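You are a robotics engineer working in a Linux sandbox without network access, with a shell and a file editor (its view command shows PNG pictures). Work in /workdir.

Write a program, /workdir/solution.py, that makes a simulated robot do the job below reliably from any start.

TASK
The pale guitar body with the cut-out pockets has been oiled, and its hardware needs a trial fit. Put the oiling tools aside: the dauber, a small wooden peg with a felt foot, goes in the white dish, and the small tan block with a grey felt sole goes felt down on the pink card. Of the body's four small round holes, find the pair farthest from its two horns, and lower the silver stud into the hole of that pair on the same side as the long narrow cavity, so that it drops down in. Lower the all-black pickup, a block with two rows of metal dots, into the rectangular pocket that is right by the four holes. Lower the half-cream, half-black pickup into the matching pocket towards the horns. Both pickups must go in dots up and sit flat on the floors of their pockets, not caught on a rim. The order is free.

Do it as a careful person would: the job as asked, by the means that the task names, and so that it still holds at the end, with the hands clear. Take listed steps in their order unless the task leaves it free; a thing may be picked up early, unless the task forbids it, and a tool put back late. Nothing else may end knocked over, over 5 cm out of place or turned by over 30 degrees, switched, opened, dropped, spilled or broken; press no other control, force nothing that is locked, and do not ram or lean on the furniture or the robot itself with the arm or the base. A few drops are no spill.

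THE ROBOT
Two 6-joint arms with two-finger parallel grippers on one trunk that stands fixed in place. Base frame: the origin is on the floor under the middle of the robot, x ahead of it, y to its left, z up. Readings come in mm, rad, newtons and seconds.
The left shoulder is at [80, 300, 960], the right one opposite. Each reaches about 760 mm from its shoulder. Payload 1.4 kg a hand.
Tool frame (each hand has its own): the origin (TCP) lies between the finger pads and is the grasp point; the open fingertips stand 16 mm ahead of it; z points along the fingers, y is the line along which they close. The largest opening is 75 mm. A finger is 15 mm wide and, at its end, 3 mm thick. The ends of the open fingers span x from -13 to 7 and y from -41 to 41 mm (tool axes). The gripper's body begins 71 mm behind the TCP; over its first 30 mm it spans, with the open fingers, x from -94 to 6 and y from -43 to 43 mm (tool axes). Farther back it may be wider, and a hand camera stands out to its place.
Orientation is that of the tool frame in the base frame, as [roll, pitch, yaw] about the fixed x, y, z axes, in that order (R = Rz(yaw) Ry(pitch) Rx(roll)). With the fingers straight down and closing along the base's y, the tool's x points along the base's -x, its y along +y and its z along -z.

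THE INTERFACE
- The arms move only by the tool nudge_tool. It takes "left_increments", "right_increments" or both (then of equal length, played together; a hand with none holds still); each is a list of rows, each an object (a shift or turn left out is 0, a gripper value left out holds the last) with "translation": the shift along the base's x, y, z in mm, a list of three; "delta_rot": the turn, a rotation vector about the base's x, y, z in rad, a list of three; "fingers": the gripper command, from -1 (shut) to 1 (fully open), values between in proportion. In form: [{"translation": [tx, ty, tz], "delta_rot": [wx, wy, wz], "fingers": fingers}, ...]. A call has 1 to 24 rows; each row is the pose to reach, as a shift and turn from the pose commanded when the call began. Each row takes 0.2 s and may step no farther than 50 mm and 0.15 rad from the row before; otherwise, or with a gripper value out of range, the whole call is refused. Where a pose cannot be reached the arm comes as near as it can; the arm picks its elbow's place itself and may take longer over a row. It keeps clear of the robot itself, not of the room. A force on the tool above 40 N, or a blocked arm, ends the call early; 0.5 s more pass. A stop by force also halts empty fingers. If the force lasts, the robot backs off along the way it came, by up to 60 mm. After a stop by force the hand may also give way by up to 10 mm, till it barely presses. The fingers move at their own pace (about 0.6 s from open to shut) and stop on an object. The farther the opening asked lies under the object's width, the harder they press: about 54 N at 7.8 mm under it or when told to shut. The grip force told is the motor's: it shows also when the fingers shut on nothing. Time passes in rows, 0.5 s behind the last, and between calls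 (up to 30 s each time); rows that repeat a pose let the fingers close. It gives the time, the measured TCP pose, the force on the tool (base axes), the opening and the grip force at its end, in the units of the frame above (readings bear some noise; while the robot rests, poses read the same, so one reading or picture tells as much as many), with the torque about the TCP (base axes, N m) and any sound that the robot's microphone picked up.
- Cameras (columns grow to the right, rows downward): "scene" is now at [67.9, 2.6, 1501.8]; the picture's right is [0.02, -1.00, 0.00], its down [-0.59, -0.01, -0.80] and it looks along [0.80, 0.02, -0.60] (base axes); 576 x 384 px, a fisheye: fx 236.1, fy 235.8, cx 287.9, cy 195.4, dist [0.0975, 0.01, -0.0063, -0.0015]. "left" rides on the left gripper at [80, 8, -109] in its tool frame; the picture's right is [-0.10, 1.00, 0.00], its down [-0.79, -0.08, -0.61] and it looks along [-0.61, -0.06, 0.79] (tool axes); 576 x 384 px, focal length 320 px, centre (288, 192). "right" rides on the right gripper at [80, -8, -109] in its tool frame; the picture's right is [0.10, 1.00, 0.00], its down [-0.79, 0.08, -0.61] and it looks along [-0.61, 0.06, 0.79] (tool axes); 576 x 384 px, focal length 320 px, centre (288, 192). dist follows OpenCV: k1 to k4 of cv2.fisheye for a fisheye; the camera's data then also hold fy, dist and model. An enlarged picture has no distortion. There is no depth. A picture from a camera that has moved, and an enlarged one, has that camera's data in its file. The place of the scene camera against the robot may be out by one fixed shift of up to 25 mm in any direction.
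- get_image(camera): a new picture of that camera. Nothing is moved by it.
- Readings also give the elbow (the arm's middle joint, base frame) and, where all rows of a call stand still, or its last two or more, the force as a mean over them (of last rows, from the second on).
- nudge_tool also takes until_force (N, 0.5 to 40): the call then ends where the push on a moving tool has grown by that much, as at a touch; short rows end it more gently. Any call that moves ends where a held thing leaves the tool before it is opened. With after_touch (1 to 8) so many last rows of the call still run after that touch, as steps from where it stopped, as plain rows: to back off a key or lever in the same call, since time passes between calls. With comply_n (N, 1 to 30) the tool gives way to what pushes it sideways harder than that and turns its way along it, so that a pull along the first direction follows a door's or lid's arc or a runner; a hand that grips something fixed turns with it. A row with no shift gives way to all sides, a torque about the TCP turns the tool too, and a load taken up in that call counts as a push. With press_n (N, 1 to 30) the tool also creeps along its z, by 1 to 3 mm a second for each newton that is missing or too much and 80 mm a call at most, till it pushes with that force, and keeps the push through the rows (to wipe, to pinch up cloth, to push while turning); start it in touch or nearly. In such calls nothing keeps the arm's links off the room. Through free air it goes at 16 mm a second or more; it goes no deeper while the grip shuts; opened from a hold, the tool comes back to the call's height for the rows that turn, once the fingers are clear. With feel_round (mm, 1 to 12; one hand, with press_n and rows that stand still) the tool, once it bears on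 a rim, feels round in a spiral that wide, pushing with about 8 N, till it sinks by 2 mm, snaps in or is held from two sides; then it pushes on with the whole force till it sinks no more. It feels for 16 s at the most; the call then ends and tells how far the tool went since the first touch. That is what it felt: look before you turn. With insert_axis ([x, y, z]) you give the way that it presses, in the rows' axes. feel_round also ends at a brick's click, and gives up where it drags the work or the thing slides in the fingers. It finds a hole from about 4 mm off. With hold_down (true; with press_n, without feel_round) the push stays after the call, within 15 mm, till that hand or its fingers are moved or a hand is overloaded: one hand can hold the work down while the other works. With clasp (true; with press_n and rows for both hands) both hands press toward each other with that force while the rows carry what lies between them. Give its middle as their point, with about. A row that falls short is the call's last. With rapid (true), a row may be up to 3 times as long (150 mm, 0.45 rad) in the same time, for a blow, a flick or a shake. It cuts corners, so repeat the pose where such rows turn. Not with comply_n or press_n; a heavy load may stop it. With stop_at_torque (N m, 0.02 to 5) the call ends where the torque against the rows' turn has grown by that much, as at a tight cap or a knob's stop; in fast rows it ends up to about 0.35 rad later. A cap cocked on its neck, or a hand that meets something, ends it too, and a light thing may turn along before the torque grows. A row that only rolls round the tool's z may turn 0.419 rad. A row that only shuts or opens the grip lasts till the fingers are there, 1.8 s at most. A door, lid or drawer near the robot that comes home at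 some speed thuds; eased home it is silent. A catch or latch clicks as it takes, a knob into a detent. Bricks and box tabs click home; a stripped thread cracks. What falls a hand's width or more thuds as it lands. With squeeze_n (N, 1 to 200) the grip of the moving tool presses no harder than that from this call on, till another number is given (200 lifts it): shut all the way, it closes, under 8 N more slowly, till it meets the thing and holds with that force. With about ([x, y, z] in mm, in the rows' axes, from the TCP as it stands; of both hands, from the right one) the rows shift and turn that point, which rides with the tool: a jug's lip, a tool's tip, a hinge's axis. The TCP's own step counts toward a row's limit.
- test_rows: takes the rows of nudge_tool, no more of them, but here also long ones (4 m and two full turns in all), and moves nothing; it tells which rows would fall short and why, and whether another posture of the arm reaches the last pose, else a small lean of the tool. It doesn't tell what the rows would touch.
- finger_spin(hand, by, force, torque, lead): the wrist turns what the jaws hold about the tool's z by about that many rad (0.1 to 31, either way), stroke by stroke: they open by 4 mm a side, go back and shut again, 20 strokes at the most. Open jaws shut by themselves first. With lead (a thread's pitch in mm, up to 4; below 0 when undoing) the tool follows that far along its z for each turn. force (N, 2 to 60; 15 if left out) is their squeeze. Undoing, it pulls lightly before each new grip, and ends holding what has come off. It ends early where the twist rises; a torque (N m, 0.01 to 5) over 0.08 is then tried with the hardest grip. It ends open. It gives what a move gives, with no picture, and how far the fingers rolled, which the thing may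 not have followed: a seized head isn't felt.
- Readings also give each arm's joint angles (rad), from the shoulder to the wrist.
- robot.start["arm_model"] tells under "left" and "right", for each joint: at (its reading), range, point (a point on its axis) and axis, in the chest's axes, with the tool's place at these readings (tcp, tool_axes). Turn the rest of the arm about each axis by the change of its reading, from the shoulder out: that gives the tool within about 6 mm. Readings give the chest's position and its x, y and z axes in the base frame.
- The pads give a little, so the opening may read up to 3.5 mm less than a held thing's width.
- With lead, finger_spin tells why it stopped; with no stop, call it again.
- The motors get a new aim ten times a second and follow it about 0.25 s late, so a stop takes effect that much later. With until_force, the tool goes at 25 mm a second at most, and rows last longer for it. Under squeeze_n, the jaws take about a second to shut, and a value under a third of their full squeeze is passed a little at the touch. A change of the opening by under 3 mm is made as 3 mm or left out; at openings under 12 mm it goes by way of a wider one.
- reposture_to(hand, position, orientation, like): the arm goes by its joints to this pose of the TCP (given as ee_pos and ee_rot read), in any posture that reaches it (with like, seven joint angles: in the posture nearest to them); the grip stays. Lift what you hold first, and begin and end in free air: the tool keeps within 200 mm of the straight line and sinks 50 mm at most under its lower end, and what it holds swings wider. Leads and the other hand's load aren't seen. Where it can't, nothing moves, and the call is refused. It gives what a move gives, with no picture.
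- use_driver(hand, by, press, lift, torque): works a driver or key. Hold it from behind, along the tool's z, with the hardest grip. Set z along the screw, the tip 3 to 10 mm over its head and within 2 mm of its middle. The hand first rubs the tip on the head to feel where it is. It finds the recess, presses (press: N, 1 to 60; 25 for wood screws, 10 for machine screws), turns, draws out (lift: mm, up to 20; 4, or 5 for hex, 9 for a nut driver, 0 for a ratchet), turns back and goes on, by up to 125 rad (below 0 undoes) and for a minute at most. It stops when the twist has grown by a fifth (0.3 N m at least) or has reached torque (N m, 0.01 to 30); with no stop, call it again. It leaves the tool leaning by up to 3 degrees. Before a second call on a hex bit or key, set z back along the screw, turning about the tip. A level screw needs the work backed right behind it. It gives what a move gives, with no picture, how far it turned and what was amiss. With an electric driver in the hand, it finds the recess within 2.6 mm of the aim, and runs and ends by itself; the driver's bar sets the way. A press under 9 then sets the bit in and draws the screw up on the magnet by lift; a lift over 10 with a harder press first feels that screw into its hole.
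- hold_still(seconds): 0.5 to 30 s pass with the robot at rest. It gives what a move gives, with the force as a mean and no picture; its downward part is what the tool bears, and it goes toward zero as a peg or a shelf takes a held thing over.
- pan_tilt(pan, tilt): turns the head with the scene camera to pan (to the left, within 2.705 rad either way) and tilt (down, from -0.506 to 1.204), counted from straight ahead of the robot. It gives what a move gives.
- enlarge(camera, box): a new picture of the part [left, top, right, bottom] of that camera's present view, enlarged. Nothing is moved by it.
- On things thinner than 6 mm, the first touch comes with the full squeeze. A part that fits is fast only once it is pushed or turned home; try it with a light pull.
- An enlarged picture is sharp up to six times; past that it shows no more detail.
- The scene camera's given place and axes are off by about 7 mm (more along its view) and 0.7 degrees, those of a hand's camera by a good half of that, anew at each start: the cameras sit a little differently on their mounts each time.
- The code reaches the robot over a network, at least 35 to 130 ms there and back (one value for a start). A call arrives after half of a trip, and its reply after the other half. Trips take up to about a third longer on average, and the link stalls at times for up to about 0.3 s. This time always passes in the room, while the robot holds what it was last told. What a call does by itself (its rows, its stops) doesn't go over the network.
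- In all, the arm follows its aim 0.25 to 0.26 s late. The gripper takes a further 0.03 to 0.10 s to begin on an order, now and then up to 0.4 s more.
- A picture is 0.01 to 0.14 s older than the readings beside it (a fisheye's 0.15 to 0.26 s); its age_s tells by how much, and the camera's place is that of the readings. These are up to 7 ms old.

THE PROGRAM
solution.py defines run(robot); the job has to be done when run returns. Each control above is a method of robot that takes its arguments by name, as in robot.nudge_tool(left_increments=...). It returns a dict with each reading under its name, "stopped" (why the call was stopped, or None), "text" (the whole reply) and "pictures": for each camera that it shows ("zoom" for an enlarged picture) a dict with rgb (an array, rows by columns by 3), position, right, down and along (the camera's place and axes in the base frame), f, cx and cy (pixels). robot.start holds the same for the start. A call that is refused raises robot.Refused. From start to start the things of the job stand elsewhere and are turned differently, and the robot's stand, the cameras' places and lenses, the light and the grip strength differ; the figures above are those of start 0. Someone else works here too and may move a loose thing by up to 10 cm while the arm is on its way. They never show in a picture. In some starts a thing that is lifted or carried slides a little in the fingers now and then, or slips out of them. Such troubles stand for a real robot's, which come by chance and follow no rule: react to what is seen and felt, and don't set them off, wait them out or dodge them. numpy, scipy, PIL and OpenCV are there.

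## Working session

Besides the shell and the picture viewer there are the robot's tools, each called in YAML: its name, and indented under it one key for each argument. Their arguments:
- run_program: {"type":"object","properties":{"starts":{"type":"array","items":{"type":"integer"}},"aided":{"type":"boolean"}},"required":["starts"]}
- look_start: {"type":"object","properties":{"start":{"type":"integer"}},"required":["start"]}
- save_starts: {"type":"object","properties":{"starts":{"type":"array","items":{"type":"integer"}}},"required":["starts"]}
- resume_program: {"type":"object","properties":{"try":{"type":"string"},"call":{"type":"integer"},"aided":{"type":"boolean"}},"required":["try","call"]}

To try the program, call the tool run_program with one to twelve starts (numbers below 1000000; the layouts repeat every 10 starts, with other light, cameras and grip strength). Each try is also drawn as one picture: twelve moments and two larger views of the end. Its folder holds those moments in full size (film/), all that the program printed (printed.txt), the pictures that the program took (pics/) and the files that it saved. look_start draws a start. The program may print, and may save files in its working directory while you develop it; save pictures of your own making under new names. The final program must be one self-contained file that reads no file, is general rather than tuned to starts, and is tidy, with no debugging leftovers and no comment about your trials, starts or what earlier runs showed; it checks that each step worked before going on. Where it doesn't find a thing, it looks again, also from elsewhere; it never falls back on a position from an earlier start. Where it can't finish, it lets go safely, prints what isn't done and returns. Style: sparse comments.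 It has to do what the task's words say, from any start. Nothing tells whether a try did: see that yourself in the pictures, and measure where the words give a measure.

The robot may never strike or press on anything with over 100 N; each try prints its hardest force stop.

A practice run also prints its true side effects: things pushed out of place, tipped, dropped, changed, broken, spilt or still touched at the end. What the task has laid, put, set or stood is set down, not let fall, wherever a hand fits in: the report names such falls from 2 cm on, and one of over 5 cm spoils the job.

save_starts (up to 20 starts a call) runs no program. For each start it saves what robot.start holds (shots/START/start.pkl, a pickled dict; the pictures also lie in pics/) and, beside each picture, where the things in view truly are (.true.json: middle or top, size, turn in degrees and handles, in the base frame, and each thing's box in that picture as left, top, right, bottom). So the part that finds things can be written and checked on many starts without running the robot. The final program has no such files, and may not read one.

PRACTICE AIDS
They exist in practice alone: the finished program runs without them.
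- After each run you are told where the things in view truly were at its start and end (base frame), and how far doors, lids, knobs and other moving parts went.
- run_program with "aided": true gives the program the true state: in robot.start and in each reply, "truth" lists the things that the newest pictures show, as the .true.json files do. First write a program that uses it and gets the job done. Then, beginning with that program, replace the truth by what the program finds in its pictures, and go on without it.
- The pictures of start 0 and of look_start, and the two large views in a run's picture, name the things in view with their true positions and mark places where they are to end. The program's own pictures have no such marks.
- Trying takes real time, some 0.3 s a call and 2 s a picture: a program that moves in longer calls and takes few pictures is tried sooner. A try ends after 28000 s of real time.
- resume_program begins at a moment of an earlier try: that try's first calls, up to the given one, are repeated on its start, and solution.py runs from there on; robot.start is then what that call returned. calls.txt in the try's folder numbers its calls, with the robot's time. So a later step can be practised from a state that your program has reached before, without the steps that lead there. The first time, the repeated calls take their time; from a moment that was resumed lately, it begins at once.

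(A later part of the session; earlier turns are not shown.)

```bash
cd /workdir; cat dev/parts/a_geom.py dev/parts/c_vision.py dev/parts/d_models.py; cat dev/tracer.py dev/summ.py
```

```text
"""Trial fit of guitar hardware: clears away the oiling tools, then seats a stud and two pickups."""
import itertools
from collections import Counter, namedtuple

import cv2
import numpy as np
from scipy.linalg import block_diag
from scipy.spatial.transform import Rotation

UP = np.array([0.0, 0.0, 1.0])
DEG = np.pi / 180


class Failed(Exception):
    pass


# ---------------------------------------------------------------- geometry (mm, rad, 4 x 4 poses)

def pose(at=(0, 0, 0), rot=None):
    T = np.eye(4)
    T[:3, 3] = at
    if rot is not None:
        T[:3, :3] = turn(rot) if np.ndim(rot) == 1 else rot
    return T


def turn(vector):
    return cv2.Rodrigues(np.asarray(vector, float))[0]


def turn_between(A, B):
    return Rotation.from_matrix(B[:3, :3] @ A[:3, :3].T).as_rotvec()


def inv(T):
    return pose(-T[:3, :3].T @ T[:3, 3], T[:3, :3].T)


def apply(T, points):
    return np.asarray(points) @ T[:3, :3].T + T[:3, 3]


def nudged(T, twist):
    """T shifted by twist[:3] and turned about its own origin by twist[3:], both in the outer axes."""
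    return pose(T[:3, 3] + twist[:3], turn(twist[3:]) @ T[:3, :3])


def twist_between(A, B):
    return np.r_[B[:3, 3] - A[:3, 3], turn_between(A, B)]


def raised(T, height):
    return pose(T[:3, 3] + height * UP, T[:3, :3])


def unit(v):
    return v / np.maximum(np.linalg.norm(v, axis=-1, keepdims=True), 1e-9)


def wrap(angle):
    return (angle + np.pi) % (2 * np.pi) - np.pi


def bearing(v):
    return np.arctan2(v[1], v[0])


def lean_of(T):
    return np.arccos(np.clip(T[2, 2], -1, 1))


def spread(*sigmas):
    return np.diag(np.square(np.hstack(sigmas)))


def hand_axes(heading, tilt):
    """Tool axes with a level closing line and the fingers tilted from straight down towards the heading."""
    z = np.array([np.sin(tilt) * np.cos(heading), np.sin(tilt) * np.sin(heading), -np.cos(tilt)])
    y = np.array([-np.sin(heading), np.cos(heading), 0.0])
    return np.c_[np.cross(y, z), y, z]


def ring(radius, z, centre=(0, 0), count=24):
    a = np.arange(count) * 2 * np.pi / count
    return np.c_[centre[0] + radius * np.cos(a), centre[1] + radius * np.sin(a), np.full(count, z)]


def lathe(*profile):
    return np.vstack([ring(radius, z) for radius, z in profile])


def rounded(length, width, radius, z, y=0.0):
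    a = np.linspace(0, np.pi / 2, 5)
    corner = np.c_[length / 2 - radius * (1 - np.cos(a)), width / 2 - radius * (1 - np.sin(a))]
    half = np.vstack([corner, corner[::-1] * [-1, 1]])
    return np.c_[np.vstack([half, -half]) + [0, y], np.full(20, z)]


def slab(length, width, radius, low, high, y=0.0):
    return np.vstack([rounded(length, width, radius, z, y) for z in (low, high)])


def box(xs, ys, zs):
    return np.array(list(itertools.product(xs, ys, zs)), float)


def along(line, step):
    """Evenly spaced points of a polyline, with its direction at each."""
    run = np.r_[0, np.cumsum(np.linalg.norm(np.diff(line, axis=0), axis=1))]
    count = max(int(run[-1] / step), 1)
    s = (np.arange(count) + 0.5) * run[-1] / count
    i = np.clip(np.searchsorted(run, s) - 1, 0, len(line) - 2)
    direction = unit(line[i + 1] - line[i])
    return line[i] + direction * (s - run[i])[:, None], direction


def closed(line):
    return np.vstack([line, line[:1]])


def widened(image, radius):
    size = 2 * int(round(radius)) + 1
    return cv2.dilate(image, cv2.getStructuringElement(cv2.MORPH_ELLIPSE, (size, size)))


# ---------------------------------------------------------------- pictures and edge fitting

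class View:
    """One pinhole picture, prepared for edge search."""

    def __init__(self, picture):
        self.rgb = np.ascontiguousarray(picture["rgb"], np.uint8)
        self.f = float(picture["f"])
        self.centre = np.array([picture["cx"], picture["cy"]]) - 0.5
        self.size = np.array(self.rgb.shape[1::-1])
        u, _, v = np.linalg.svd(np.array([picture["right"], picture["down"], picture["along"]]).T)
        self.told = pose(picture["position"], u @ v)
        lab = cv2.cvtColor(self.rgb.astype(np.float32) / 255, cv2.COLOR_RGB2Lab)
        self.lab = np.dstack([cv2.GaussianBlur(lab[..., 0], (0, 0), 0.8), cv2.GaussianBlur(lab[..., 1:], (0, 0), 1.3)])
        self.hidden = np.zeros(self.rgb.shape[:2], np.uint8)

    def pixels(self, points):
        return self.centre + self.f * points[..., :2] / np.maximum(points[..., 2:], 5.0)

    def rays(self, pixels):
        pixels = np.atleast_2d(pixels)
        return np.c_[(pixels - self.centre) / self.f, np.ones(len(pixels))]

    def inside(self, pixels, margin=4):
        return ((pixels >= margin) & (pixels < self.size - 1 - margin)).all(-1)

    def sample(self, image, pixels):
        pixels = pixels.astype(np.float32)
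        return cv2.remap(image, pixels[..., 0], pixels[..., 1], cv2.INTER_LINEAR, borderMode=cv2.BORDER_REPLICATE)

    def cover(self, solids, margin=3):
        """Mask of convex solids given in the camera's frame."""
        mask = np.zeros(self.rgb.shape[:2], np.uint8)
        for solid in solids:
            solid = solid[solid[:, 2] > 10]
            if len(solid) > 2:
                corners = np.clip(self.pixels(solid), -9999, 9999).round().astype(np.int32)
                cv2.fillConvexPoly(mask, cv2.convexHull(corners), 1)
        return cv2.dilate(mask, np.ones((2 * margin + 1,) * 2, np.uint8))


class Edges:
    """Edge points of a model in one view; the outside lies to the left of each direction in the picture.

    A point's shade is the Lab change expected on the way out, or zero where any change will do.
    """

    def __init__(self, view, T, points, directions, shades, hidden=None):
        seen = apply(T, points)
        pixels = view.pixels(seen)
        keep = view.inside(pixels) & (seen[:, 2] > 20)
        at = pixels[keep].round().astype(int)
        free = view.hidden[at[:, 1], at[:, 0]] == 0
        keep[keep] = free if hidden is None else free & (hidden[at[:, 1], at[:, 0]] == 0)
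        self.view, self.points, self.shades, self.pixels = view, points[keep], shades[keep], pixels[keep]
        ahead = unit(view.pixels(apply(T, self.points + 0.05 * directions[keep])) - self.pixels)
        self.normals = np.c_[ahead[:, 1], -ahead[:, 0]]

    def motions(self, T):
        """How each point's pixel moves with a twist of the model in the camera's axes."""
        seen = apply(T, self.points)
        shift = np.zeros((len(seen), 2, 3))
        shift[:, 0, 0] = shift[:, 1, 1] = 1
        shift[:, :, 2] = -seen[:, :2] / seen[:, 2:]
        shift *= self.view.f / seen[:, 2, None, None]
        return np.dstack([shift, np.cross((seen - T[:3, 3])[:, None], shift)])

    def strength(self, change):
        expected = np.einsum("n...c,nc->n...", change, self.shades)
        free = ~self.shades.any(1)
        expected[free] = np.linalg.norm(change[free] * [1, 1.5, 1.5], axis=-1)
        return expected

    def search(self, reach):
        """Distance along each normal to the likeliest edge, and that edge's contrast."""
        steps = np.arange(-reach - 1, reach + 1.01, 0.5)
        line = self.pixels[:, None] + self.normals[:, None] * steps[:, None]
        side = self.normals[:, None, ::-1] * [1, -1]
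        profile = sum(self.view.sample(self.view.lab, line + k * side) for k in (-1.2, 0, 1.2)) / 3
        slope, steps = self.strength(profile[:, 2:] - profile[:, :-2]), steps[2:-2]
        before, here, after = slope[:, :-2], slope[:, 1:-1], slope[:, 2:]
        merit = np.where((here > before) & (here >= after), np.clip(here, 0, 10), 0)
        merit = merit * np.exp(-0.5 * (steps / reach) ** 2)
        best = np.arange(len(merit)), merit.argmax(1)
        a, b, c = before[best], here[best], after[best]
        offset = np.clip(0.25 * (a - c) / np.minimum(a - 2 * b + c, -1e-6), -0.5, 0.5)
        return steps[best[1]] + offset, np.where(merit[best] > 0, b, 0)

    def best_shift(self, reach, step):
        """The picture shift that lays these edges best on the picture's own."""
        if len(self.points) < 8:
            return np.zeros(2)
        smooth = cv2.GaussianBlur(self.view.lab, (0, 0), 0.6 * step)
        grid = np.arange(-(reach // step), reach // step + 1) * step
        shifts = np.array(list(itertools.product(grid, grid)), float)
        spots = self.pixels[:, None] + shifts
        across = 0.5 * step * self.normals[:, None]
        change = self.view.sample(smooth, spots + across) - self.view.sample(smooth, spots - across)
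        across = across[..., ::-1] * [1, -1]
        lengthwise = self.view.sample(smooth, spots + across) - self.view.sample(smooth, spots - across)
        slope = self.strength(change)
        merit = slope / (np.abs(slope) + 2 * np.linalg.norm(lengthwise, axis=-1) + 1.5)
        merit = (merit * self.view.inside(spots) * (self.view.sample(self.view.hidden, spots) == 0)).mean(0)
        return shifts[merit.argmax()]


Fit = namedtuple("Fit", "x cov share hits")


def fit(views, model, place, prior, reaches, shift=None, start=None):
    """Finds the parameters x, with the prior N(0, prior), that lay a model's edges on pictures of one camera.

    place(x) is the model's pose in the camera's frame; shift = (reach, step) first slides it over the first picture.
    """
    x = np.zeros(len(prior)) if start is None else np.array(start, float)
    known = np.linalg.inv(prior)
    T = place(x)
    twists = np.array([twist_between(T, place(x + d)) / d.sum() for d in np.diag(1e-3 * np.sqrt(np.diag(prior)))]).T
    if shift:
        edges = model(views[0], T)
        goal = edges.pixels + edges.best_shift(*shift)
        for _ in range(3 if len(goal) else 0):
            T = place(x)
            J = edges.motions(T).reshape(-1, 6) @ twists
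            miss = (goal - views[0].pixels(apply(T, edges.points))).ravel()
            weight = 2.0 / len(goal)
            x = x + np.linalg.solve(known + weight * J.T @ J, weight * J.T @ miss - known @ x)
    for least in reaches:
        T = place(x)
        A, b, hits, count = known.copy(), -known @ x, 0, 0
        for view in views:
            edges = model(view, T)
            if len(edges.points) < 3:
                continue
            scale = view.f / apply(T, edges.points)[:, 2]
            reach = max(least, round(0.7 * np.median(scale)))
            miss, contrast = edges.search(reach)
            J = np.einsum("nij,ni->nj", edges.motions(T), edges.normals) @ twists
            trust = (contrast > 0.8) * np.minimum(contrast / 4, 1) / (1 + (3 * miss / reach) ** 2) ** 2
            # Neighbouring points share their errors, so many of them count no more than a few dozen.
            weight = trust / (0.15 * reach ** 2) * min(1, 60 / len(miss))
            A += J.T @ (J * weight[:, None])
            b += J.T @ (weight * miss)
            hits += int(((contrast > 1.2) & (np.abs(miss) < np.maximum(1.3, 0.5 * scale))).sum())
            count += len(miss)
        x = x + np.linalg.solve(A, b)
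    return Fit(x, np.linalg.inv(A), hits / max(count, 1), hits)


def best_fit(views, model, place, prior, shift, start=None):
    """Tries nearer and wider searches, with and without sliding first, till one finds most of the edges."""
    near = [8, 8, 6, 4, 4, 3, 2]
    fits = []
    for reaches, slide in itertools.product((near, [24, 24, 20, 16, 12, 12] + near), (shift, None)):
        fits.append(fit(views, model, place, prior, reaches, slide, start))
        if fits[-1].share > 0.8:
            break
    return max(fits, key=lambda found: found.hits)


class Shape:
    """A thing as convex solids, each with the shade of its outline, and marks that show from above."""

    def __init__(self, solids, marks=()):
        self.solids = [solid for solid, _ in solids]
        self.shades = [shade for _, shade in solids]
        self.marks = marks
        self.points = np.vstack(self.solids)

    def outline(self, view, T):
        hulls = []
        for solid in self.solids:
            pixels = view.pixels(apply(T, solid)).astype(np.float32)
            order = cv2.convexHull(pixels, clockwise=False, returnPoints=False)[:, 0]
            hulls.append((solid[order], pixels[order]))
        spacing = max(0.5, 3.0 * T[2, 3] / view.f)
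        found = []
        for k, ((corners, _), shade) in enumerate(zip(hulls, self.shades)):
            if shade is None:
                continue
            points, directions = along(closed(corners), spacing)
            pixels = view.pixels(apply(T, points))
            keep = np.ones(len(points), bool)
            for _, other in hulls[:k] + hulls[k + 1:]:
                sides = unit(np.roll(other, -1, 0) - other)
                offset = pixels[:, None] - other
                keep &= (sides[:, 0] * offset[..., 1] - sides[:, 1] * offset[..., 0]).min(1) < 0.3
            found.append((points[keep], directions[keep], np.tile(shade, (keep.sum(), 1))))
        eye = inv(T)[:3, 3]
        for line, shade in self.marks:
            if unit(eye - line[0])[2] > 0.25:
                points, directions = along(closed(line[::-1]), spacing)
                found.append((points, directions, np.tile(shade, (len(points), 1))))
        return [np.vstack(column).astype(float) for column in zip(*found)]


# ---------------------------------------------------------------- the things of the job, each in its own frame

BENCH, TOP, FLOOR = 900.0, 942.0, 924.0  # heights of the bench, the guitar's top and its pickup pockets' floors
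DISH_HEIGHT = 36.3
ANY, LIGHTER, DARKER = (0, 0, 0), (1, 0, 0), (-1, 0, 0)

# Edge of the guitar's top face in tenths of a millimetre; the horns point along -y, the long cavity lies at -x.
CONTOUR = np.array([pair.split(",") for pair in """
1004,-2159 1043,-2138 1079,-2111 1100,-2090 1136,-2043 1157,-2003 1179,-1948 1193,-1890 1203,-1816 1204,-1741
1198,-1667 1187,-1608 1156,-1493 1098,-1340 1001,-1122 980,-1066 959,-995 939,-893 931,-803 932,-744 942,-655 967,-554
998,-470 1029,-402 1086,-297 1231,-54 1319,102 1394,248 1438,342 1503,509 1540,622 1584,780 1609,882 1632,1014
1644,1117 1646,1207 1639,1311 1623,1399 1595,1499 1543,1623 1485,1727 1395,1846 1333,1910 1287,1948 1226,1991
1161,2028 1107,2054 1010,2090 909,2119 763,2146 644,2159 510,2168 331,2171 123,2167 -100,2169 -500,2155 -653,2138
-756,2123 -844,2104 -972,2066 -1056,2034 -1110,2009 -1163,1981 -1226,1941 -1274,1906 -1342,1847 -1394,1794 -1432,1748
-1475,1687 -1535,1584 -1578,1489 -1602,1419 -1618,1361 -1639,1244 -1645,1169 -1646,1095 -1643,1020 -1630,902 -1604,770
-1555,598 -1495,446 -1421,299 -1337,159 -1278,72 -1127,-132 -1061,-231 -1025,-296 -993,-363 -978,-405 -962,-463
-955,-507 -953,-581 -958,-641 -967,-685 -997,-784 -1059,-936 -1079,-992 -1094,-1050 -1105,-1109 -1108,-1183
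-1104,-1243 -1086,-1315 -1057,-1383 -1025,-1434 -985,-1478 -963,-1497 -912,-1529 -884,-1539 -830,-1450 -771,-1383
-725,-1345 -688,-1320 -647,-1301 -605,-1287 -531,-1277 -487,-1281 -443,-1291 -402,-1309 -366,-1335 -336,-1368
-314,-1407 -303,-1412 -301,-1397 -317,-1234 -328,-1223 -370,-1208 -383,-1200 -389,-1187 -402,-1128 -413,-1119
-442,-1111 -468,-1097 -528,-1092 -587,-1100 -615,-1109 -653,-1132 -721,-1190 -749,-1200 -808,-1208 -837,-1202
-893,-1182 -935,-1139 -950,-1114 -957,-1055 -953,-1025 -924,-957 -868,-909 -797,-885 -784,-878 -775,-866 -770,-852
-769,-345 -772,-301 -884,-8 -931,68 -942,78 -1034,127 -1053,150 -1141,450 -1157,474 -1213,525 -1227,550 -1246,607
-1232,740 -1233,770 -1319,1055 -1319,1070 -1308,1098 -1266,1160 -1244,1179 -1088,1230 -1058,1233 -1044,1229 -984,1185
-973,1174 -960,1148 -644,122 -633,94 -624,82 -611,75 -597,71 -567,69 -552,72 -526,85 -454,104 -445,116 -420,202
-411,214 -398,221 -383,224 273,239 303,236 315,229 325,217 331,188 329,128 336,116 379,105 391,96 399,83 401,68 401,9
396,-20 385,-31 372,-37 342,-41 329,-49 323,-153 317,-166 305,-176 292,-181 262,-184 -423,-202 -498,-198 -572,-210
-585,-217 -595,-228 -602,-257 -604,-734 -598,-748 -588,-759 -575,-766 -441,-777 -292,-778 -39,-769 274,-767 304,-769
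318,-774 329,-784 335,-798 339,-827 339,-872 346,-885 390,-893 404,-899 415,-909 421,-923 425,-952 424,-1012 420,-1026
411,-1038 398,-1045 383,-1048 353,-1048 343,-1057 340,-1146 327,-1173 315,-1182 300,-1185 241,-1182 226,-1186
224,-1201 228,-1305 228,-1663 231,-1678 247,-1680 306,-1676 351,-1677 454,-1690 512,-1705 568,-1725 662,-1771
723,-1814 768,-1853 808,-1897 853,-1956 883,-2008 907,-2062 925,-2119 933,-2163 946,-2171 961,-2173
""".split()], float) / 10
HOLES = np.array([[-47.0, 85.6], [34.4, 87.3], [-42.6, 41.5], [31.1, 49.3]])
HOLE_RADIUS = 4.9

# Seen edges of one finger in the tool's frame, with y counted outward from its pad.
FINGER = np.array([[5.99, 25.02, -53.7], [5.78, 7.59, -11.8], [5.62, 2.79, 15.63], [5.27, 0, 15.07], [-5.99, 0, 15.0],
                   [-26.58, 0.24, -9.74]])


def guitar_edges(step):
    rims = [closed(ring(HOLE_RADIUS, 0, hole)[::-1]) for hole in HOLES]
    lines = [along(closed(np.c_[CONTOUR, np.zeros(len(CONTOUR))]), step)] + [along(rim, step / 2) for rim in rims]
    points, directions = (np.vstack(column) for column in zip(*lines))
    return points, -directions, np.tile(DARKER, (len(points), 1)).astype(float)


GUITAR_EDGES = guitar_edges(3.0)
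BRIDGE_POCKET = pose((-5.4, 1.3, FLOOR - TOP), 0.5 * DEG * UP)
NECK_POCKET = pose((-4.2, -97.2, FLOOR - TOP), 0.4 * DEG * UP)
STUD_HOLE = pose((-47.0, 84.4, 916 - TOP))


def guitar_relief():
    """Heights over the guitar's own frame, a millimetre to the cell, with its origin at cell (250, 250)."""
    top = cv2.fillPoly(np.zeros((500, 500), np.uint8), [(CONTOUR[:, ::-1] + 250).round().astype(np.int32)], 1)
    body = cv2.morphologyEx(top, cv2.MORPH_CLOSE, cv2.getStructuringElement(cv2.MORPH_ELLIPSE, (61, 61)))
    relief = np.where(body, 911.0, BENCH)
    relief[208:284, 230:274] = relief[210:285, 131:174] = FLOOR
    relief[219:274, 72:162] = 911.0
    return np.where(top, TOP, relief).astype(np.float32)


RELIEF = guitar_relief()

# Tints against the bench's colour (logarithms of green, red over green, blue over green) and their spreads.
TINTS = {"orange": ((-0.6, 0.21, -0.46), (0.5, 0.09, 0.11)), "tan": ((-0.05, 0.08, -0.22), (0.25, 0.05, 0.07)),
         "white": ((-0.15, -0.09, 0.06), (0.25, 0.035, 0.035)), "pink": ((-0.08, 0.2, 0.24), (0.4, 0.12, 0.08)),
         "black": ((-1.0, -0.11, 0.11), (0.6, 0.05, 0.05)), "cream": ((0.2, -0.08, -0.04), (0.25, 0.07, 0.045)),
         "chrome": ((-0.5, -0.09, 0.06), (0.7, 0.045, 0.045)), "steel": ((-0.5, -0.01, -0.01), (0.22, 0.06, 0.06))}
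WOOD = (0.3, -0.3, -0.9)


class Thing:
    """period: the turn about its upright after which it looks the same (0 if round). probes: (points, tint, weight).

    grips: (heading in its own frame, width, distance short of its middle), taken at grip_height.
    """

    def __init__(self, name, shape, probes, period, foot, grips=(), grip_height=0.0):
        self.name, self.shape, self.probes, self.period, self.foot = name, shape, probes, period, foot
        self.grips, self.grip_height = grips, grip_height
        self.T = None


def pickup(name, half):
    dots = [(ring(2.4, 18.4, (9.93 * i, y), 10), ANY) for i in np.arange(6) - 2.5 for y in (-8.65, 8.65)]
    bobbins = [(slab(65.7, 16.7, 8.35, 15.8, 18.4, y), shade)
               for y, shade in ((-8.7, LIGHTER), (8.7, LIGHTER if half == "black" else ANY))]
    rows = [box((-27, -10, 10, 27), (4 * side, 13 * side), [18.4]) for side in (-1, 1)]
    probes = [(rows[0], "black", 0.5), (rows[1], half, 0.5), (rows[1], "cream" if half == "black" else "black", -0.7),
              (rounded(96, 66, 25, 18.4)[::2], "black", -1.3)]
    return Thing(name, Shape([(slab(66, 33.5, 6.8, 1.6, 15.8), LIGHTER)] + bobbins, dots), probes,
                 np.pi if half == "black" else 2 * np.pi, 12, ((0, 34, 0), (0, 34, 14), (np.pi / 2, 66, 0)), 19.5)


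def make_things():
    stud = Shape([(lathe((3.9, 0), (4.55, 1), (4.55, 24.9)), ANY), (lathe((3.2, 24.9), (3.2, 31.8)), ANY),
                  (lathe((6.45, 31.8), (6.45, 34.6), (3.7, 36.5)), ANY)])
    dauber = Shape([(lathe((13, 0), (13, 10)), ANY), (lathe((13, 10), (13, 17.7), (11.4, 20.5), (7.7, 25.7)), WOOD),
                    (lathe((7, 25.7), (8.95, 59.8), (5.2, 63.8)), WOOD)])
    block = Shape([(slab(60, 40, 1.5, 0, 6), ANY),
                   (np.vstack([slab(52.5, 31.5, 0.5, 6, 32), slab(59.2, 38.2, 3.2, 10, 28)]), WOOD)])
    dish = Shape([(lathe((26.4, 0), (36, 31)), ANY), (lathe((37.9, 31), (37.9, DISH_HEIGHT)), None)],
                 [(ring(37.4, DISH_HEIGHT, count=48), (-0.8, 0.3, 0.5))])
    card = Shape([(slab(127, 76, 0.5, 0.5, 1.8), (0, -0.8, 0.6))])
    return (
        Thing("dauber", dauber, [(box([0], [0], (22, 32, 42, 52, 62)), "orange", 1),
                                 (box([0], (-18, 18), (40, 60)), "orange", -1)], 0, 0, ((0, 17.5, 0),), 53),
        Thing("felt block", block, [(box((-22, 0, 22), (-12, 12), [32]), "tan", 1),
                                    (np.vstack([box((-38, 38), (-12, 12), [32]), box([0], (-28, 28), [32])]), "tan", -1)],
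              np.pi, 12, ((0, 39, 0), (np.pi / 2, 59, 0)), 23),
        pickup("cream and black pickup", "cream"),
        pickup("black pickup", "black"),
        Thing("stud", stud, [(box([0], [0], (4, 9, 14, 19)), "steel", 0.5), (ring(3, 36, count=4), "chrome", 0.5),
                             (box([0], (-10, 10), (10, 20)), "steel", -0.4), (ring(11, 36, count=6), "chrome", -0.5)],
              0, 0, ((0, 13, 0),), 33.2),
        Thing("white dish", dish, [(np.vstack([ring(12, 36, count=4), ring(27, 36, count=8)]), "white", 1),
                                   (ring(50, 36, count=8), "white", -1)], 0, 12),
        Thing("pink card", card, [(box((-55, 0, 55), (-30, 30), [2]), "pink", 1),
                                  (box((-75, 0, 75), (-50, 50), [2]), "pink", -1)], np.pi, 12))


# ======== development trace (not part of the final program)
import functools, pickle as _pk, time as _time, traceback as _tb
np.set_printoptions(precision=1, suppress=True, linewidth=200)
_log = open("trace.txt", "w", buffering=1)
_n = [0]
_rec = []
def _say(*a):
    print(*a, file=_log)
_fit = fit
def fit(views, model, place, prior, reaches, shift=None, start=None):
    r = _fit(views, model, place, prior, reaches, shift, start)
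    _last[:] = [views, model, place(r.x), r, place(np.zeros(len(r.x)))]
    if _best[0] is None or r.hits > _best[0][3].hits: _best[0] = list(_last)
    return r
_last = []; _best = [None]
def _shot(tag):
    if _best[0] is None: return ""
    views, model, T, r, T0 = _best[0]
    ims = []
    for v in views[:2]:
        im = v.rgb[..., ::-1].copy()
        for TT, c in ((T0, (255, 128, 0)), (T, (0, 0, 255))):
            e = model(v, TT)
            for u in e.pixels[::1 if TT is T else 3]: cv2.circle(im, (int(u[0] * 16), int(u[1] * 16)), 9, c, -1, cv2.LINE_AA, 4)
        ims.append(im)
    _n[0] += 1
    if tag != "inspect" or r.share < 0.8: cv2.imwrite("fit_%03d_%s.jpg" % (_n[0], tag), np.hstack(ims), [1, 88])
    d = twist_between(T0, T)
    return "#%d share %.2f hits %d moved(cam) %s %s" % (_n[0], r.share, r.hits, d[:3], d[3:] / DEG)
def _pack(v):
    if isinstance(v, View): return ("view", cv2.imencode(".png", v.rgb)[1].tobytes(), v.f, v.centre, v.told, cv2.imencode(".png", v.hidden)[1].tobytes())
    if isinstance(v, Thing): return ("thing", v.name)
    if isinstance(v, Arm): return ("arm", v.side, {k: _pack(getattr(v, k)) for k in ("told_mount", "mount", "error", "cov", "last_look", "play", "held", "hold", "first_hold", "lens")}, {k: x for k, x in v.state.items() if k != "pictures"})
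    if isinstance(v, list): return [_pack(x) for x in v]
    return v
def _snap(name, w, a, k):
    _pk.dump(dict(name=name, guitar=w.guitar, eye_error=w.eye_error, things={t.name: t.T for t in w.things}, args=[_pack(x) for x in a], kw=k), open("snap_%03d.pkl" % (_n[0] + 1), "wb"))
def _wrap(cls, name, after):
    f = getattr(cls, name)
    @functools.wraps(f)
    def g(self, *a, **k):
        if name.startswith(("sight_", "inspect", "survey")): _best[0] = None
        out = err = None
        if name.startswith("sight_"): _snap(name, self, a, k)
        try:
            out = f(self, *a, **k); return out
        except Exception as e:
            err = e; raise
        finally:
            try: after(self, a, k, out, err)
            except Exception: _say("trace error", _tb.format_exc())
    setattr(cls, name, g)
_W = [None]
def _rel(T):
    T = inv(_W[0].guitar) @ T
    return "%s yaw %.1f lean %.1f" % (T[:3, 3], bearing(T[:, 0]) / DEG, lean_of(T) / DEG)
def _tool(arm, T=None):
    T = inv(_W[0].guitar) @ (arm.tool if T is None else T)
    return "%s head %.1f tilt %.1f roll %.1f" % (T[:3, 3], bearing(T[:, 1]) / DEG - 90, np.arccos(-T[2, 2]) / DEG, np.arcsin(T[2, 1]) / DEG)
_wrap(World, "survey", lambda s, a, k, o, e: (_W.__setitem__(0, s), _say("survey", _shot("survey"), s.guitar[:3, 3] if s.guitar is not None else None, e or "")))
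_wrap(World, "inspect", lambda s, a, k, o, e: _say("inspect", a[0].name, _shot("inspect"), _rel(o[0]) if o else e))
_wrap(World, "sight_guitar", lambda s, a, k, o, e: (_say("  guitar", o, _shot("guitar"), "tool", _tool(a[0])), _rec.append((a[0].side, o, a[0].last_look, a[0].corrected(a[0].last_look), _best[0][3].hits if _best[0] else 0)), _pk.dump(_rec, open("looks.pkl", "wb"))))
_wrap(World, "sight_thing", lambda s, a, k, o, e: _say("  thing", a[1].name, _shot("thing"), _rel(a[1].T), o, e or ""))
_wrap(World, "sight_held", lambda s, a, k, o, e: _say("  held", _shot("held"), _rel(a[0].tool @ a[0].hold), "pad in thing", apply(inv(a[0].hold), PAD), e or ""))
_wrap(World, "calibrate", lambda s, a, k, o, e: _say("calibrated", a[0].side, twist_between(a[0].told_mount, a[0].mount)[:3], a[0].error[:3], a[0].error[11:14], a[0].error[14:17] / DEG, e or ""))
_wrap(Arm, "send", lambda s, a, k, o, e: _say("    send", s.side[0], len(a[0]), "t", s.state["time_s"], "miss", twist_between(a[0][-1], s.reading)[:3], "gap", s.gap, "F", s.state[s.side + "_contact_force"], "room %.2f" % s.posture(s.reading)[1], _tool(s) if _W[0] else "", s.state["stopped"] or "", [l for l in s.state["text"].split("\n") if "sound" in l or "short" in l or "reach" in l] or ""))
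_wrap(Job, "choose", lambda s, a, k, o, e: _say("choose", a[0].name, e or (o[0].arm.side, "%.1f %.1f" % (o[0].cost, o[1].cost if o[1] else 0), _tool(o[0].arm, o[0].tool), o[1] and _tool(o[0].arm, o[1].tool), o[2] is not None and _rel(o[2]))))
for _name in ("take", "put", "put_back", "insert_pickup", "start_stud", "press_home", "set_down"):
    _wrap(Job, _name, lambda s, a, k, o, e, _name=_name: _say(_name, e or "ok"))
_wrap(World, "sight_seated", lambda s, a, k, o, e: _say("seated", a[1].name, _shot("seated"), a[1].T is not None and _rel(a[1].T)))
def _look(s, a, k, o, e):
    arm, goal = a
    if arm.held is None or e: return
    T = arm.tool @ arm.hold; eye = (arm.tool @ arm.mount)[:3, 3]
    r = unit((T[:3, 3] - eye) * [1, 1, 0]); m = twist_between(goal, T)
    _say("LOOK", arm.held.name[:6], "along %.2f across %.2f over %.2f" % (m[:3] @ r, m[:3] @ np.cross(UP, r), m[2]), "rot", m[3:] / DEG, "elev %.0f" % (np.arcsin(unit(eye - T[:3, 3])[2]) / DEG), "slide", twist_between(pose(PAD), arm.hold @ inv(arm.first_hold) @ pose(PAD)) / [1, 1, 1, DEG, DEG, DEG])
_wrap(Job, "look", _look)
_wrap(Arm, "press", lambda s, a, k, o, e: _say("PRESS", np.round(a[:2], 1), "F", s.state[s.side + "_contact_force"], s.state["stopped"] or "", e or ""))
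_wrap(Job, "hover", lambda s, a, k, o, e: _say("HOVER", o, e or ""))
def _truth(s, a, k, o, e):
    r = s.robot.get_image(camera=a[0].side) if "truth" in s.robot.start else {}
    t = r.get("truth")
    if t:
        if isinstance(t, dict): t = sum((v if isinstance(v, list) else [v] for v in t.values()), [])
        _say("TRUE", [(x["name"], x.get("centre") or x.get("top"), x.get("tilt")) for x in t if x["name"] in ("bridge stud", "lower tailpiece hole")])
_wrap(Job, "sunk", _truth)
_print = print
def print(*a, **k):
    _print(*a, **k)
    if "file" not in k: _print("PRINT", *a, file=_log)
import sys,glob,re
for d in sorted(sum((glob.glob(f'/workdir/runs/{a}*') for a in sys.argv[1:]),[])):
    t=open(d+'/trace.txt').read().split('\n')
    print('==',d.split('/')[-1])
    out=[];hov=0
    for l in t:
        if l.startswith('choose'):
            m=re.match(r"choose (\S+).*?\('(\w)\w+', '([^']*)'.*?tilt ([\d.]+)",l)
            out.append('\n  '+(f"{m[1]} {m[2]} [{m[3]}] t{m[4]}"+('' if l.endswith('False)') else ' RELAY') if m else l))
        elif l.startswith('PRINT'): out.append('<'+l[6:]+'>')
        elif l.startswith('PRESS'): out.append('P'+re.match(r'PRESS \[ *([\d.]+)',l)[1].rstrip('.')+('!' if 'stopped' in l else ''))
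        elif l.startswith('HOVER'): out.append('H' if 'True' in l else 'h')
        elif l.startswith('seated'): out.append('S'+(re.search(r'(\[[^\]]*\]) yaw \S+ (lean \S+)',l).expand(r'\1\2') if 'yaw' in l else 'x'))
    print(' '.join(out).lstrip('\n'))
```

```bash
cd /workdir; ls runs | tail -15; python3 dev/summ.py 038; grep -n "choose stud" runs/038_start39/trace.txt; awk '/choose stud/{c++} c>=2' runs/038_start39/trace.txt | cut -c1-230 | head -70
```

```text
035_start23
036_start20
036_start21
037_start30
037_start31
037_start32
037_start33
037_start34
037_start35
038_start36
038_start37
038_start38
038_start39
038_start42
038_start45
== 038_start36
  dauber r [0.1 0.1] t40.0 
  felt l [0.1 0.1] t40.0 
  cream r [0.0 0.0] t35.0 <the cream and black pickup is not where it was> 
  cream r [0.3 0.3] t35.0 H S[ -8.4 -96.1 -16.5]lean 0.7 
  black l [0.8 1.3] t52.5 RELAY <the fingers do not get round the black pickup> 
  black l [1.1 1.3] t52.5 RELAY 
  black r [0.4 0.1] t42.5 H S[ -6.8   0.3 -17.8]lean 0.4 
  stud r [0.1 0.1] t42.5 H P8 H P8 P11 
  stud r [0.1 0.0] t42.5 P10 P12 P12 P13! P13! S[-45.8  85.4 -25.6]lean 0.2 <Everything is in place.>
== 038_start37
  dauber r [0.0 0.0] t35.0 
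  felt l [0.0 0.2] t30.0 
  cream r [0.0 0.0] t35.0 H S[ -4.4 -97.2 -16.9]lean 0.8 
  black l [1.0 0.8] t55.0 H S[ -4.8   3.3 -17.9]lean 0.9 
  stud r [0.1 0.1] t45.0 H P8 P11 
  stud l [0.0 0.0] t35.0 P10 P12 P12 P13 S[-46.9  84.7 -25. ]lean 0.5 <Everything is in place.>
== 038_start38
  dauber r [0.0 0.0] t32.5 
  felt l [0.0 0.0] t30.0 
  cream r [0.0 0.1] t35.0 H S[ -4.6 -97.5 -16.4]lean 0.7 
  black l [0.6 0.3] t45.0 h H S[ -5.5   0.9 -18.5]lean 1.2 
  stud r [0.1 0.2] t45.0 H P8 P11 
  stud l [0.0 0.0] t30.0 P10 P12 P12 S[-46.8  85.1 -25. ]lean 0.3 <Everything is in place.>
== 038_start39
  dauber r [0.0 0.0] t30.0 
  felt l [0.0 0.6] t30.0 
  cream r [0.0 0.0] t30.0 H S[ -3.9 -97.6 -16.3]lean 0.8 
  black l [0.6 0.6] t37.5 RELAY 
  black r [0.2 0.1] t37.5 H S[ -5.4  -0.3 -17. ]lean 0.5 
  stud r [0.1 0.1] t40.0 H P8 P11 
  stud l [0.0 0.0] t35.0 P10 P12 P12 P13 S[-45.6  84.3 -23.8]lean 0.5 <Everything is in place.>
== 038_start42
  dauber r [0.0 0.0] t30.0 
  felt l [0.0 0.0] t30.0 
  cream r [0.0 0.0] t30.0 H S[ -4.8 -97.1 -16.6]lean 0.7 
  black l [0.6 0.5] t55.0 h H S[ -4.7   2.5 -17.8]lean 0.8 
  stud r [0.1 0.1] t40.0 H P8 H P8 H P8 H P8 P11 
  stud l [0.0 0.0] t32.5 P10 P12 P12 P13 P13 S[-47.   85.4 -24.9]lean 0.3 <Everything is in place.>
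== 038_start45
  dauber r [0.0 0.0] t32.5 
  felt l [0.0 0.5] t32.5 
  cream r [0.0 0.0] t30.0 H S[ -6.1 -98.  -16.5]lean 0.7 
  black l [1.0 0.6] t42.5 RELAY 
  black r [0.2 0.1] t40.0 H S[ -5.    1.2 -18.1]lean 1.2 
  stud r [0.1 0.1] t40.0 H P8 P11 
  stud l [0.1 0.0] t40.0 P10 P12 P12 S[-47.4  85.1 -24.8]lean 0.5 <Everything is in place.>
246:choose stud ('right', '0.1 0.1', '[ -27.  -193.7   -4.4] head 5.6 tilt 40.0 roll 0.0', '[-51.7  81.2  37.6] head 34.1 tilt 40.0 roll 0.0', False)
296:choose stud ('left', '0.0 0.0', '[-50.7  87.5  38.1] head -29.7 tilt 35.0 roll -0.0', None, False)
choose stud ('left', '0.0 0.0', '[-50.7  87.5  38.1] head -29.7 tilt 35.0 roll -0.0', None, False)
    send l 24 t 362.4 miss [ 0.8 -1.8  3.1] gap 31.3 F [5.2, 0.0, 4.5] room 0.57 [-43.  281.9 116.2] head -9.0 tilt 35.4 roll 0.2  
    send l 9 t 364.8 miss [-1.3 -1.2 -0.1] gap 31.3 F [-9.1, 5.4, -6.1] room 0.30 [-66.3  96.   96. ] head -29.7 tilt 34.6 roll -0.1  
  guitar True #125 share 1.00 hits 631 moved(cam) [-0.1 -1.6  0.7] [ 0.1 -0.  -0.1] tool [-66.7  96.1  97.6] head -29.7 tilt 34.7 roll -0.0
  thing stud #126 share 0.97 hits 188 moved(cam) [-0.3  0.2 -0.2] [0.  0.  0.1] [-46.7  84.8  -6.2] yaw 27.4 lean 0.6 True 
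    send l 4 t 366.8 miss [-0.4 -1.   0.8] gap 31.3 F [2.2, -0.8, 1.8] room 0.45 [-59.8  91.1  68.4] head -29.7 tilt 35.2 roll -0.0  
    send l 4 t 368.2 miss [ 0.8  1.9 -1.5] gap 31.3 F [-2.9, 1.2, -1.0] room 0.48 [-58.5  90.9  60.2] head -29.8 tilt 34.9 roll 0.2  
  thing stud #127 share 0.98 hits 193 moved(cam) [-0.1 -0.  -0.8] [-0.   0.1  0.2] [-47.5  84.9  -6.2] yaw 27.4 lean 0.6 True 
    send l 4 t 369.8 miss [0.3 0.4 0.6] gap 31.3 F [1.3, -0.9, 2.7] room 0.53 [-52.6  88.6  42.6] head -29.7 tilt 35.0 roll 0.1  
  thing stud #128 share 0.97 hits 190 moved(cam) [-0.2 -0.2  0.1] [-0.   0.   0.2] [-47.5  84.8  -6.2] yaw 27.4 lean 0.6 True 
    send l 4 t 371.4 miss [-0.9  0.   1.6] gap 31.3 F [-0.5, -1.0, 1.8] room 0.54 [-52.2  88.6  40.7] head -29.7 tilt 35.0 roll -0.0  
    send l 4 t 372.8 miss [-0.3 -0.9 -1.5] gap 31.3 F [0.2, 1.0, 0.2] room 0.54 [-51.3  88.1  37. ] head -29.6 tilt 34.9 roll -0.0  
    send l 2 t 374.0 miss [ 1.1 -0.5 -2.4] gap 11.5 F [-0.9, 0.6, 0.9] room 0.55 [-50.2  87.5  34.6] head -29.5 tilt 35.1 roll 0.2  
take ok
PRESS [10  6] F [6.2, -3.3, 0.6]  
  held #129 share 1.00 hits 113 moved(cam) [-1.2  2.3 -0.7] [-0.2 -0.6 -1.8] [-47.   84.   -8.8] yaw 27.7 lean 1.9 pad in thing [ 0.1 -0.  36.1] 
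  guitar True #130 share 1.00 hits 619 moved(cam) [-0.2  0.7 -0.1] [-0.1 -0.  -0.2] tool [-50.5  87.5  31.8] head -29.4 tilt 34.6 roll 0.6
LOOK stud along 0.78 across -0.05 over -2.93 rot [-1.   0.8  0.2] elev 32 slide [-1.3 -0.1 -1.9  1.6 -0.  -1.1]
PRESS [12  6] F [0.1, -0.2, 0.5]  
  held #131 share 0.92 hits 94 moved(cam) [-0.9  2.3 -0.4] [-0.4 -0.4 -1.3] [-46.3  84.8 -14.2] yaw 27.6 lean 1.1 pad in thing [ 0.1  0.1 36.1] 
  guitar True #132 share 0.97 hits 596 moved(cam) [ 0.6  0.  -0. ] [-0.   0.  -0.1] tool [-50.6  87.5  26.7] head -29.5 tilt 34.9 roll 0.7
LOOK stud along 0.31 across 0.25 over -5.10 rot [ 0.2 -0.7 -0.1] elev 32 slide [-1.3 -0.1 -1.9  1.2 -0.3 -0.8]
PRESS [12  6] F [8.3, -4.7, 1.1]  
  held #133 share 0.94 hits 62 moved(cam) [-0.3  2.5  0.6] [-1.2 -0.1 -0.6] [-46.   83.6 -23.1] yaw 27.5 lean 0.2 pad in thing [-0.3  0.5 36.2] 
  guitar True #134 share 0.98 hits 572 moved(cam) [0.5 0.7 0.1] [-0.1  0.1 -0. ] tool [-51.4  86.4  17.5] head -29.7 tilt 34.4 roll 0.8
LOOK stud along 0.59 across -0.69 over -9.39 rot [ 0.6 -0.8 -0.2] elev 32 slide [-1.7 -0.1 -1.5  0.6 -1.1 -0.4]
PRESS [13.   2.4] F [-6.6, 2.5, 0.6]  
  held #135 share 0.97 hits 62 moved(cam) [-0.1  2.5  1. ] [-1.1 -0.1 -0.4] [-45.6  84.6 -24.1] yaw 27.5 lean 0.4 pad in thing [-0.5  0.8 36.3] 
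  guitar True #136 share 0.98 hits 565 moved(cam) [ 0.3 -0.8  0.1] [ 0.1 -0.  -0. ] tool [-51.2  87.4  17.7] head -29.6 tilt 34.7 roll 0.7
LOOK stud along 0.27 across 1.05 over 0.06 rot [-0.  -0.3  0.1] elev 32 slide [-1.9 -0.1 -1.1  0.4 -1.1 -0.2]
    send l 2 t 395.8 miss [-0.3  0.5  0.2] gap 23.2 F [-2.7, 2.0, -3.3] room 0.62 [-51.5  87.9  17.9] head -29.6 tilt 34.7 roll 0.8  
    send l 4 t 397.2 miss [ 0.9 -0.4  3.1] gap 23.2 F [-1.7, 1.4, -3.0] room 0.54 [-58.1  91.6  45.9] head -29.6 tilt 34.3 roll 0.8  
  guitar True #137 share 0.97 hits 650 moved(cam) [-0.5  0.1 -0.1] [ 0. -0. -0.] tool [-57.9  91.9  45.8] head -29.6 tilt 34.4 roll 0.8
seated stud #138 share 0.97 hits 650 moved(cam) [-0.5  0.1 -0.1] [ 0. -0. -0.] [-45.6  84.3 -23.8] yaw 27.5 lean 0.5
press_home ok
    send l 4 t 399.1 miss [ 0.1  0.5 -0.8] gap 23.2 F [-1.6, 1.9, -4.5] room 0.38 [-72.6 100.4  95. ] head -29.6 tilt 34.4 roll 0.8  
    send l 24 t 404.5 miss [0.4 2.7 3.6] gap 23.2 F [2.9, 1.1, 2.1] room 0.84 [-157.9  543.9  148.2] head 27.4 tilt 36.1 roll 2.3  
    send l 8 t 406.7 miss [-1.3 -0.3  3.5] gap 23.2 F [4.9, 3.7, 4.6] room 0.90 [-265.4  622.5  167.8] head 46.4 tilt 36.9 roll 2.3  
survey #139 share 1.00 hits 1304 moved(cam) [-0.  0. -0.] [ 0. -0. -0.] [587.7 -48.  942. ] 
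inspect dauber #140 share 0.94 hits 101 moved(cam) [ 0. -0.  0.] [-0.  0. -0.] [ -27.2 -311.9  -38.5] yaw -23.4 lean 0.0
inspect felt block #141 share 0.83 hits 135 moved(cam) [-0.1 -0.   0. ] [ 0. -0. -0.] [-113.1  543.2  -40. ] yaw 45.6 lean 0.0
inspect cream and black pickup #142 share 0.92 hits 264 moved(cam) [ 0. -0. -0.] [0. 0. 0.] [ -4.  -97.4 -16.3] yaw -0.1 lean 0.8
inspect black pickup #143 share 0.77 hits 245 moved(cam) [-0. -0. -0.] [-0.  0.  0.] [ -5.3  -0.5 -17. ] yaw -1.0 lean 0.5
inspect stud #144 share 0.81 hits 35 moved(cam) [-0.6  0.2 -0.2] [ 0.  0. -0.] [-46.   84.9 -23.8] yaw 27.5 lean 0.5
inspect white dish #145 share 0.95 hits 192 moved(cam) [-0.  0.  0.] [-0. -0.  0.] [ -26.1 -313.   -42.1] yaw -0.9 lean 0.0
inspect pink card #146 share 0.99 hits 228 moved(cam) [-0. -0. -0.] [-0. -0. -0.] [-114.9  543.9  -41.9] yaw 45.6 lean 0.0
PRINT Everything is in place.
```

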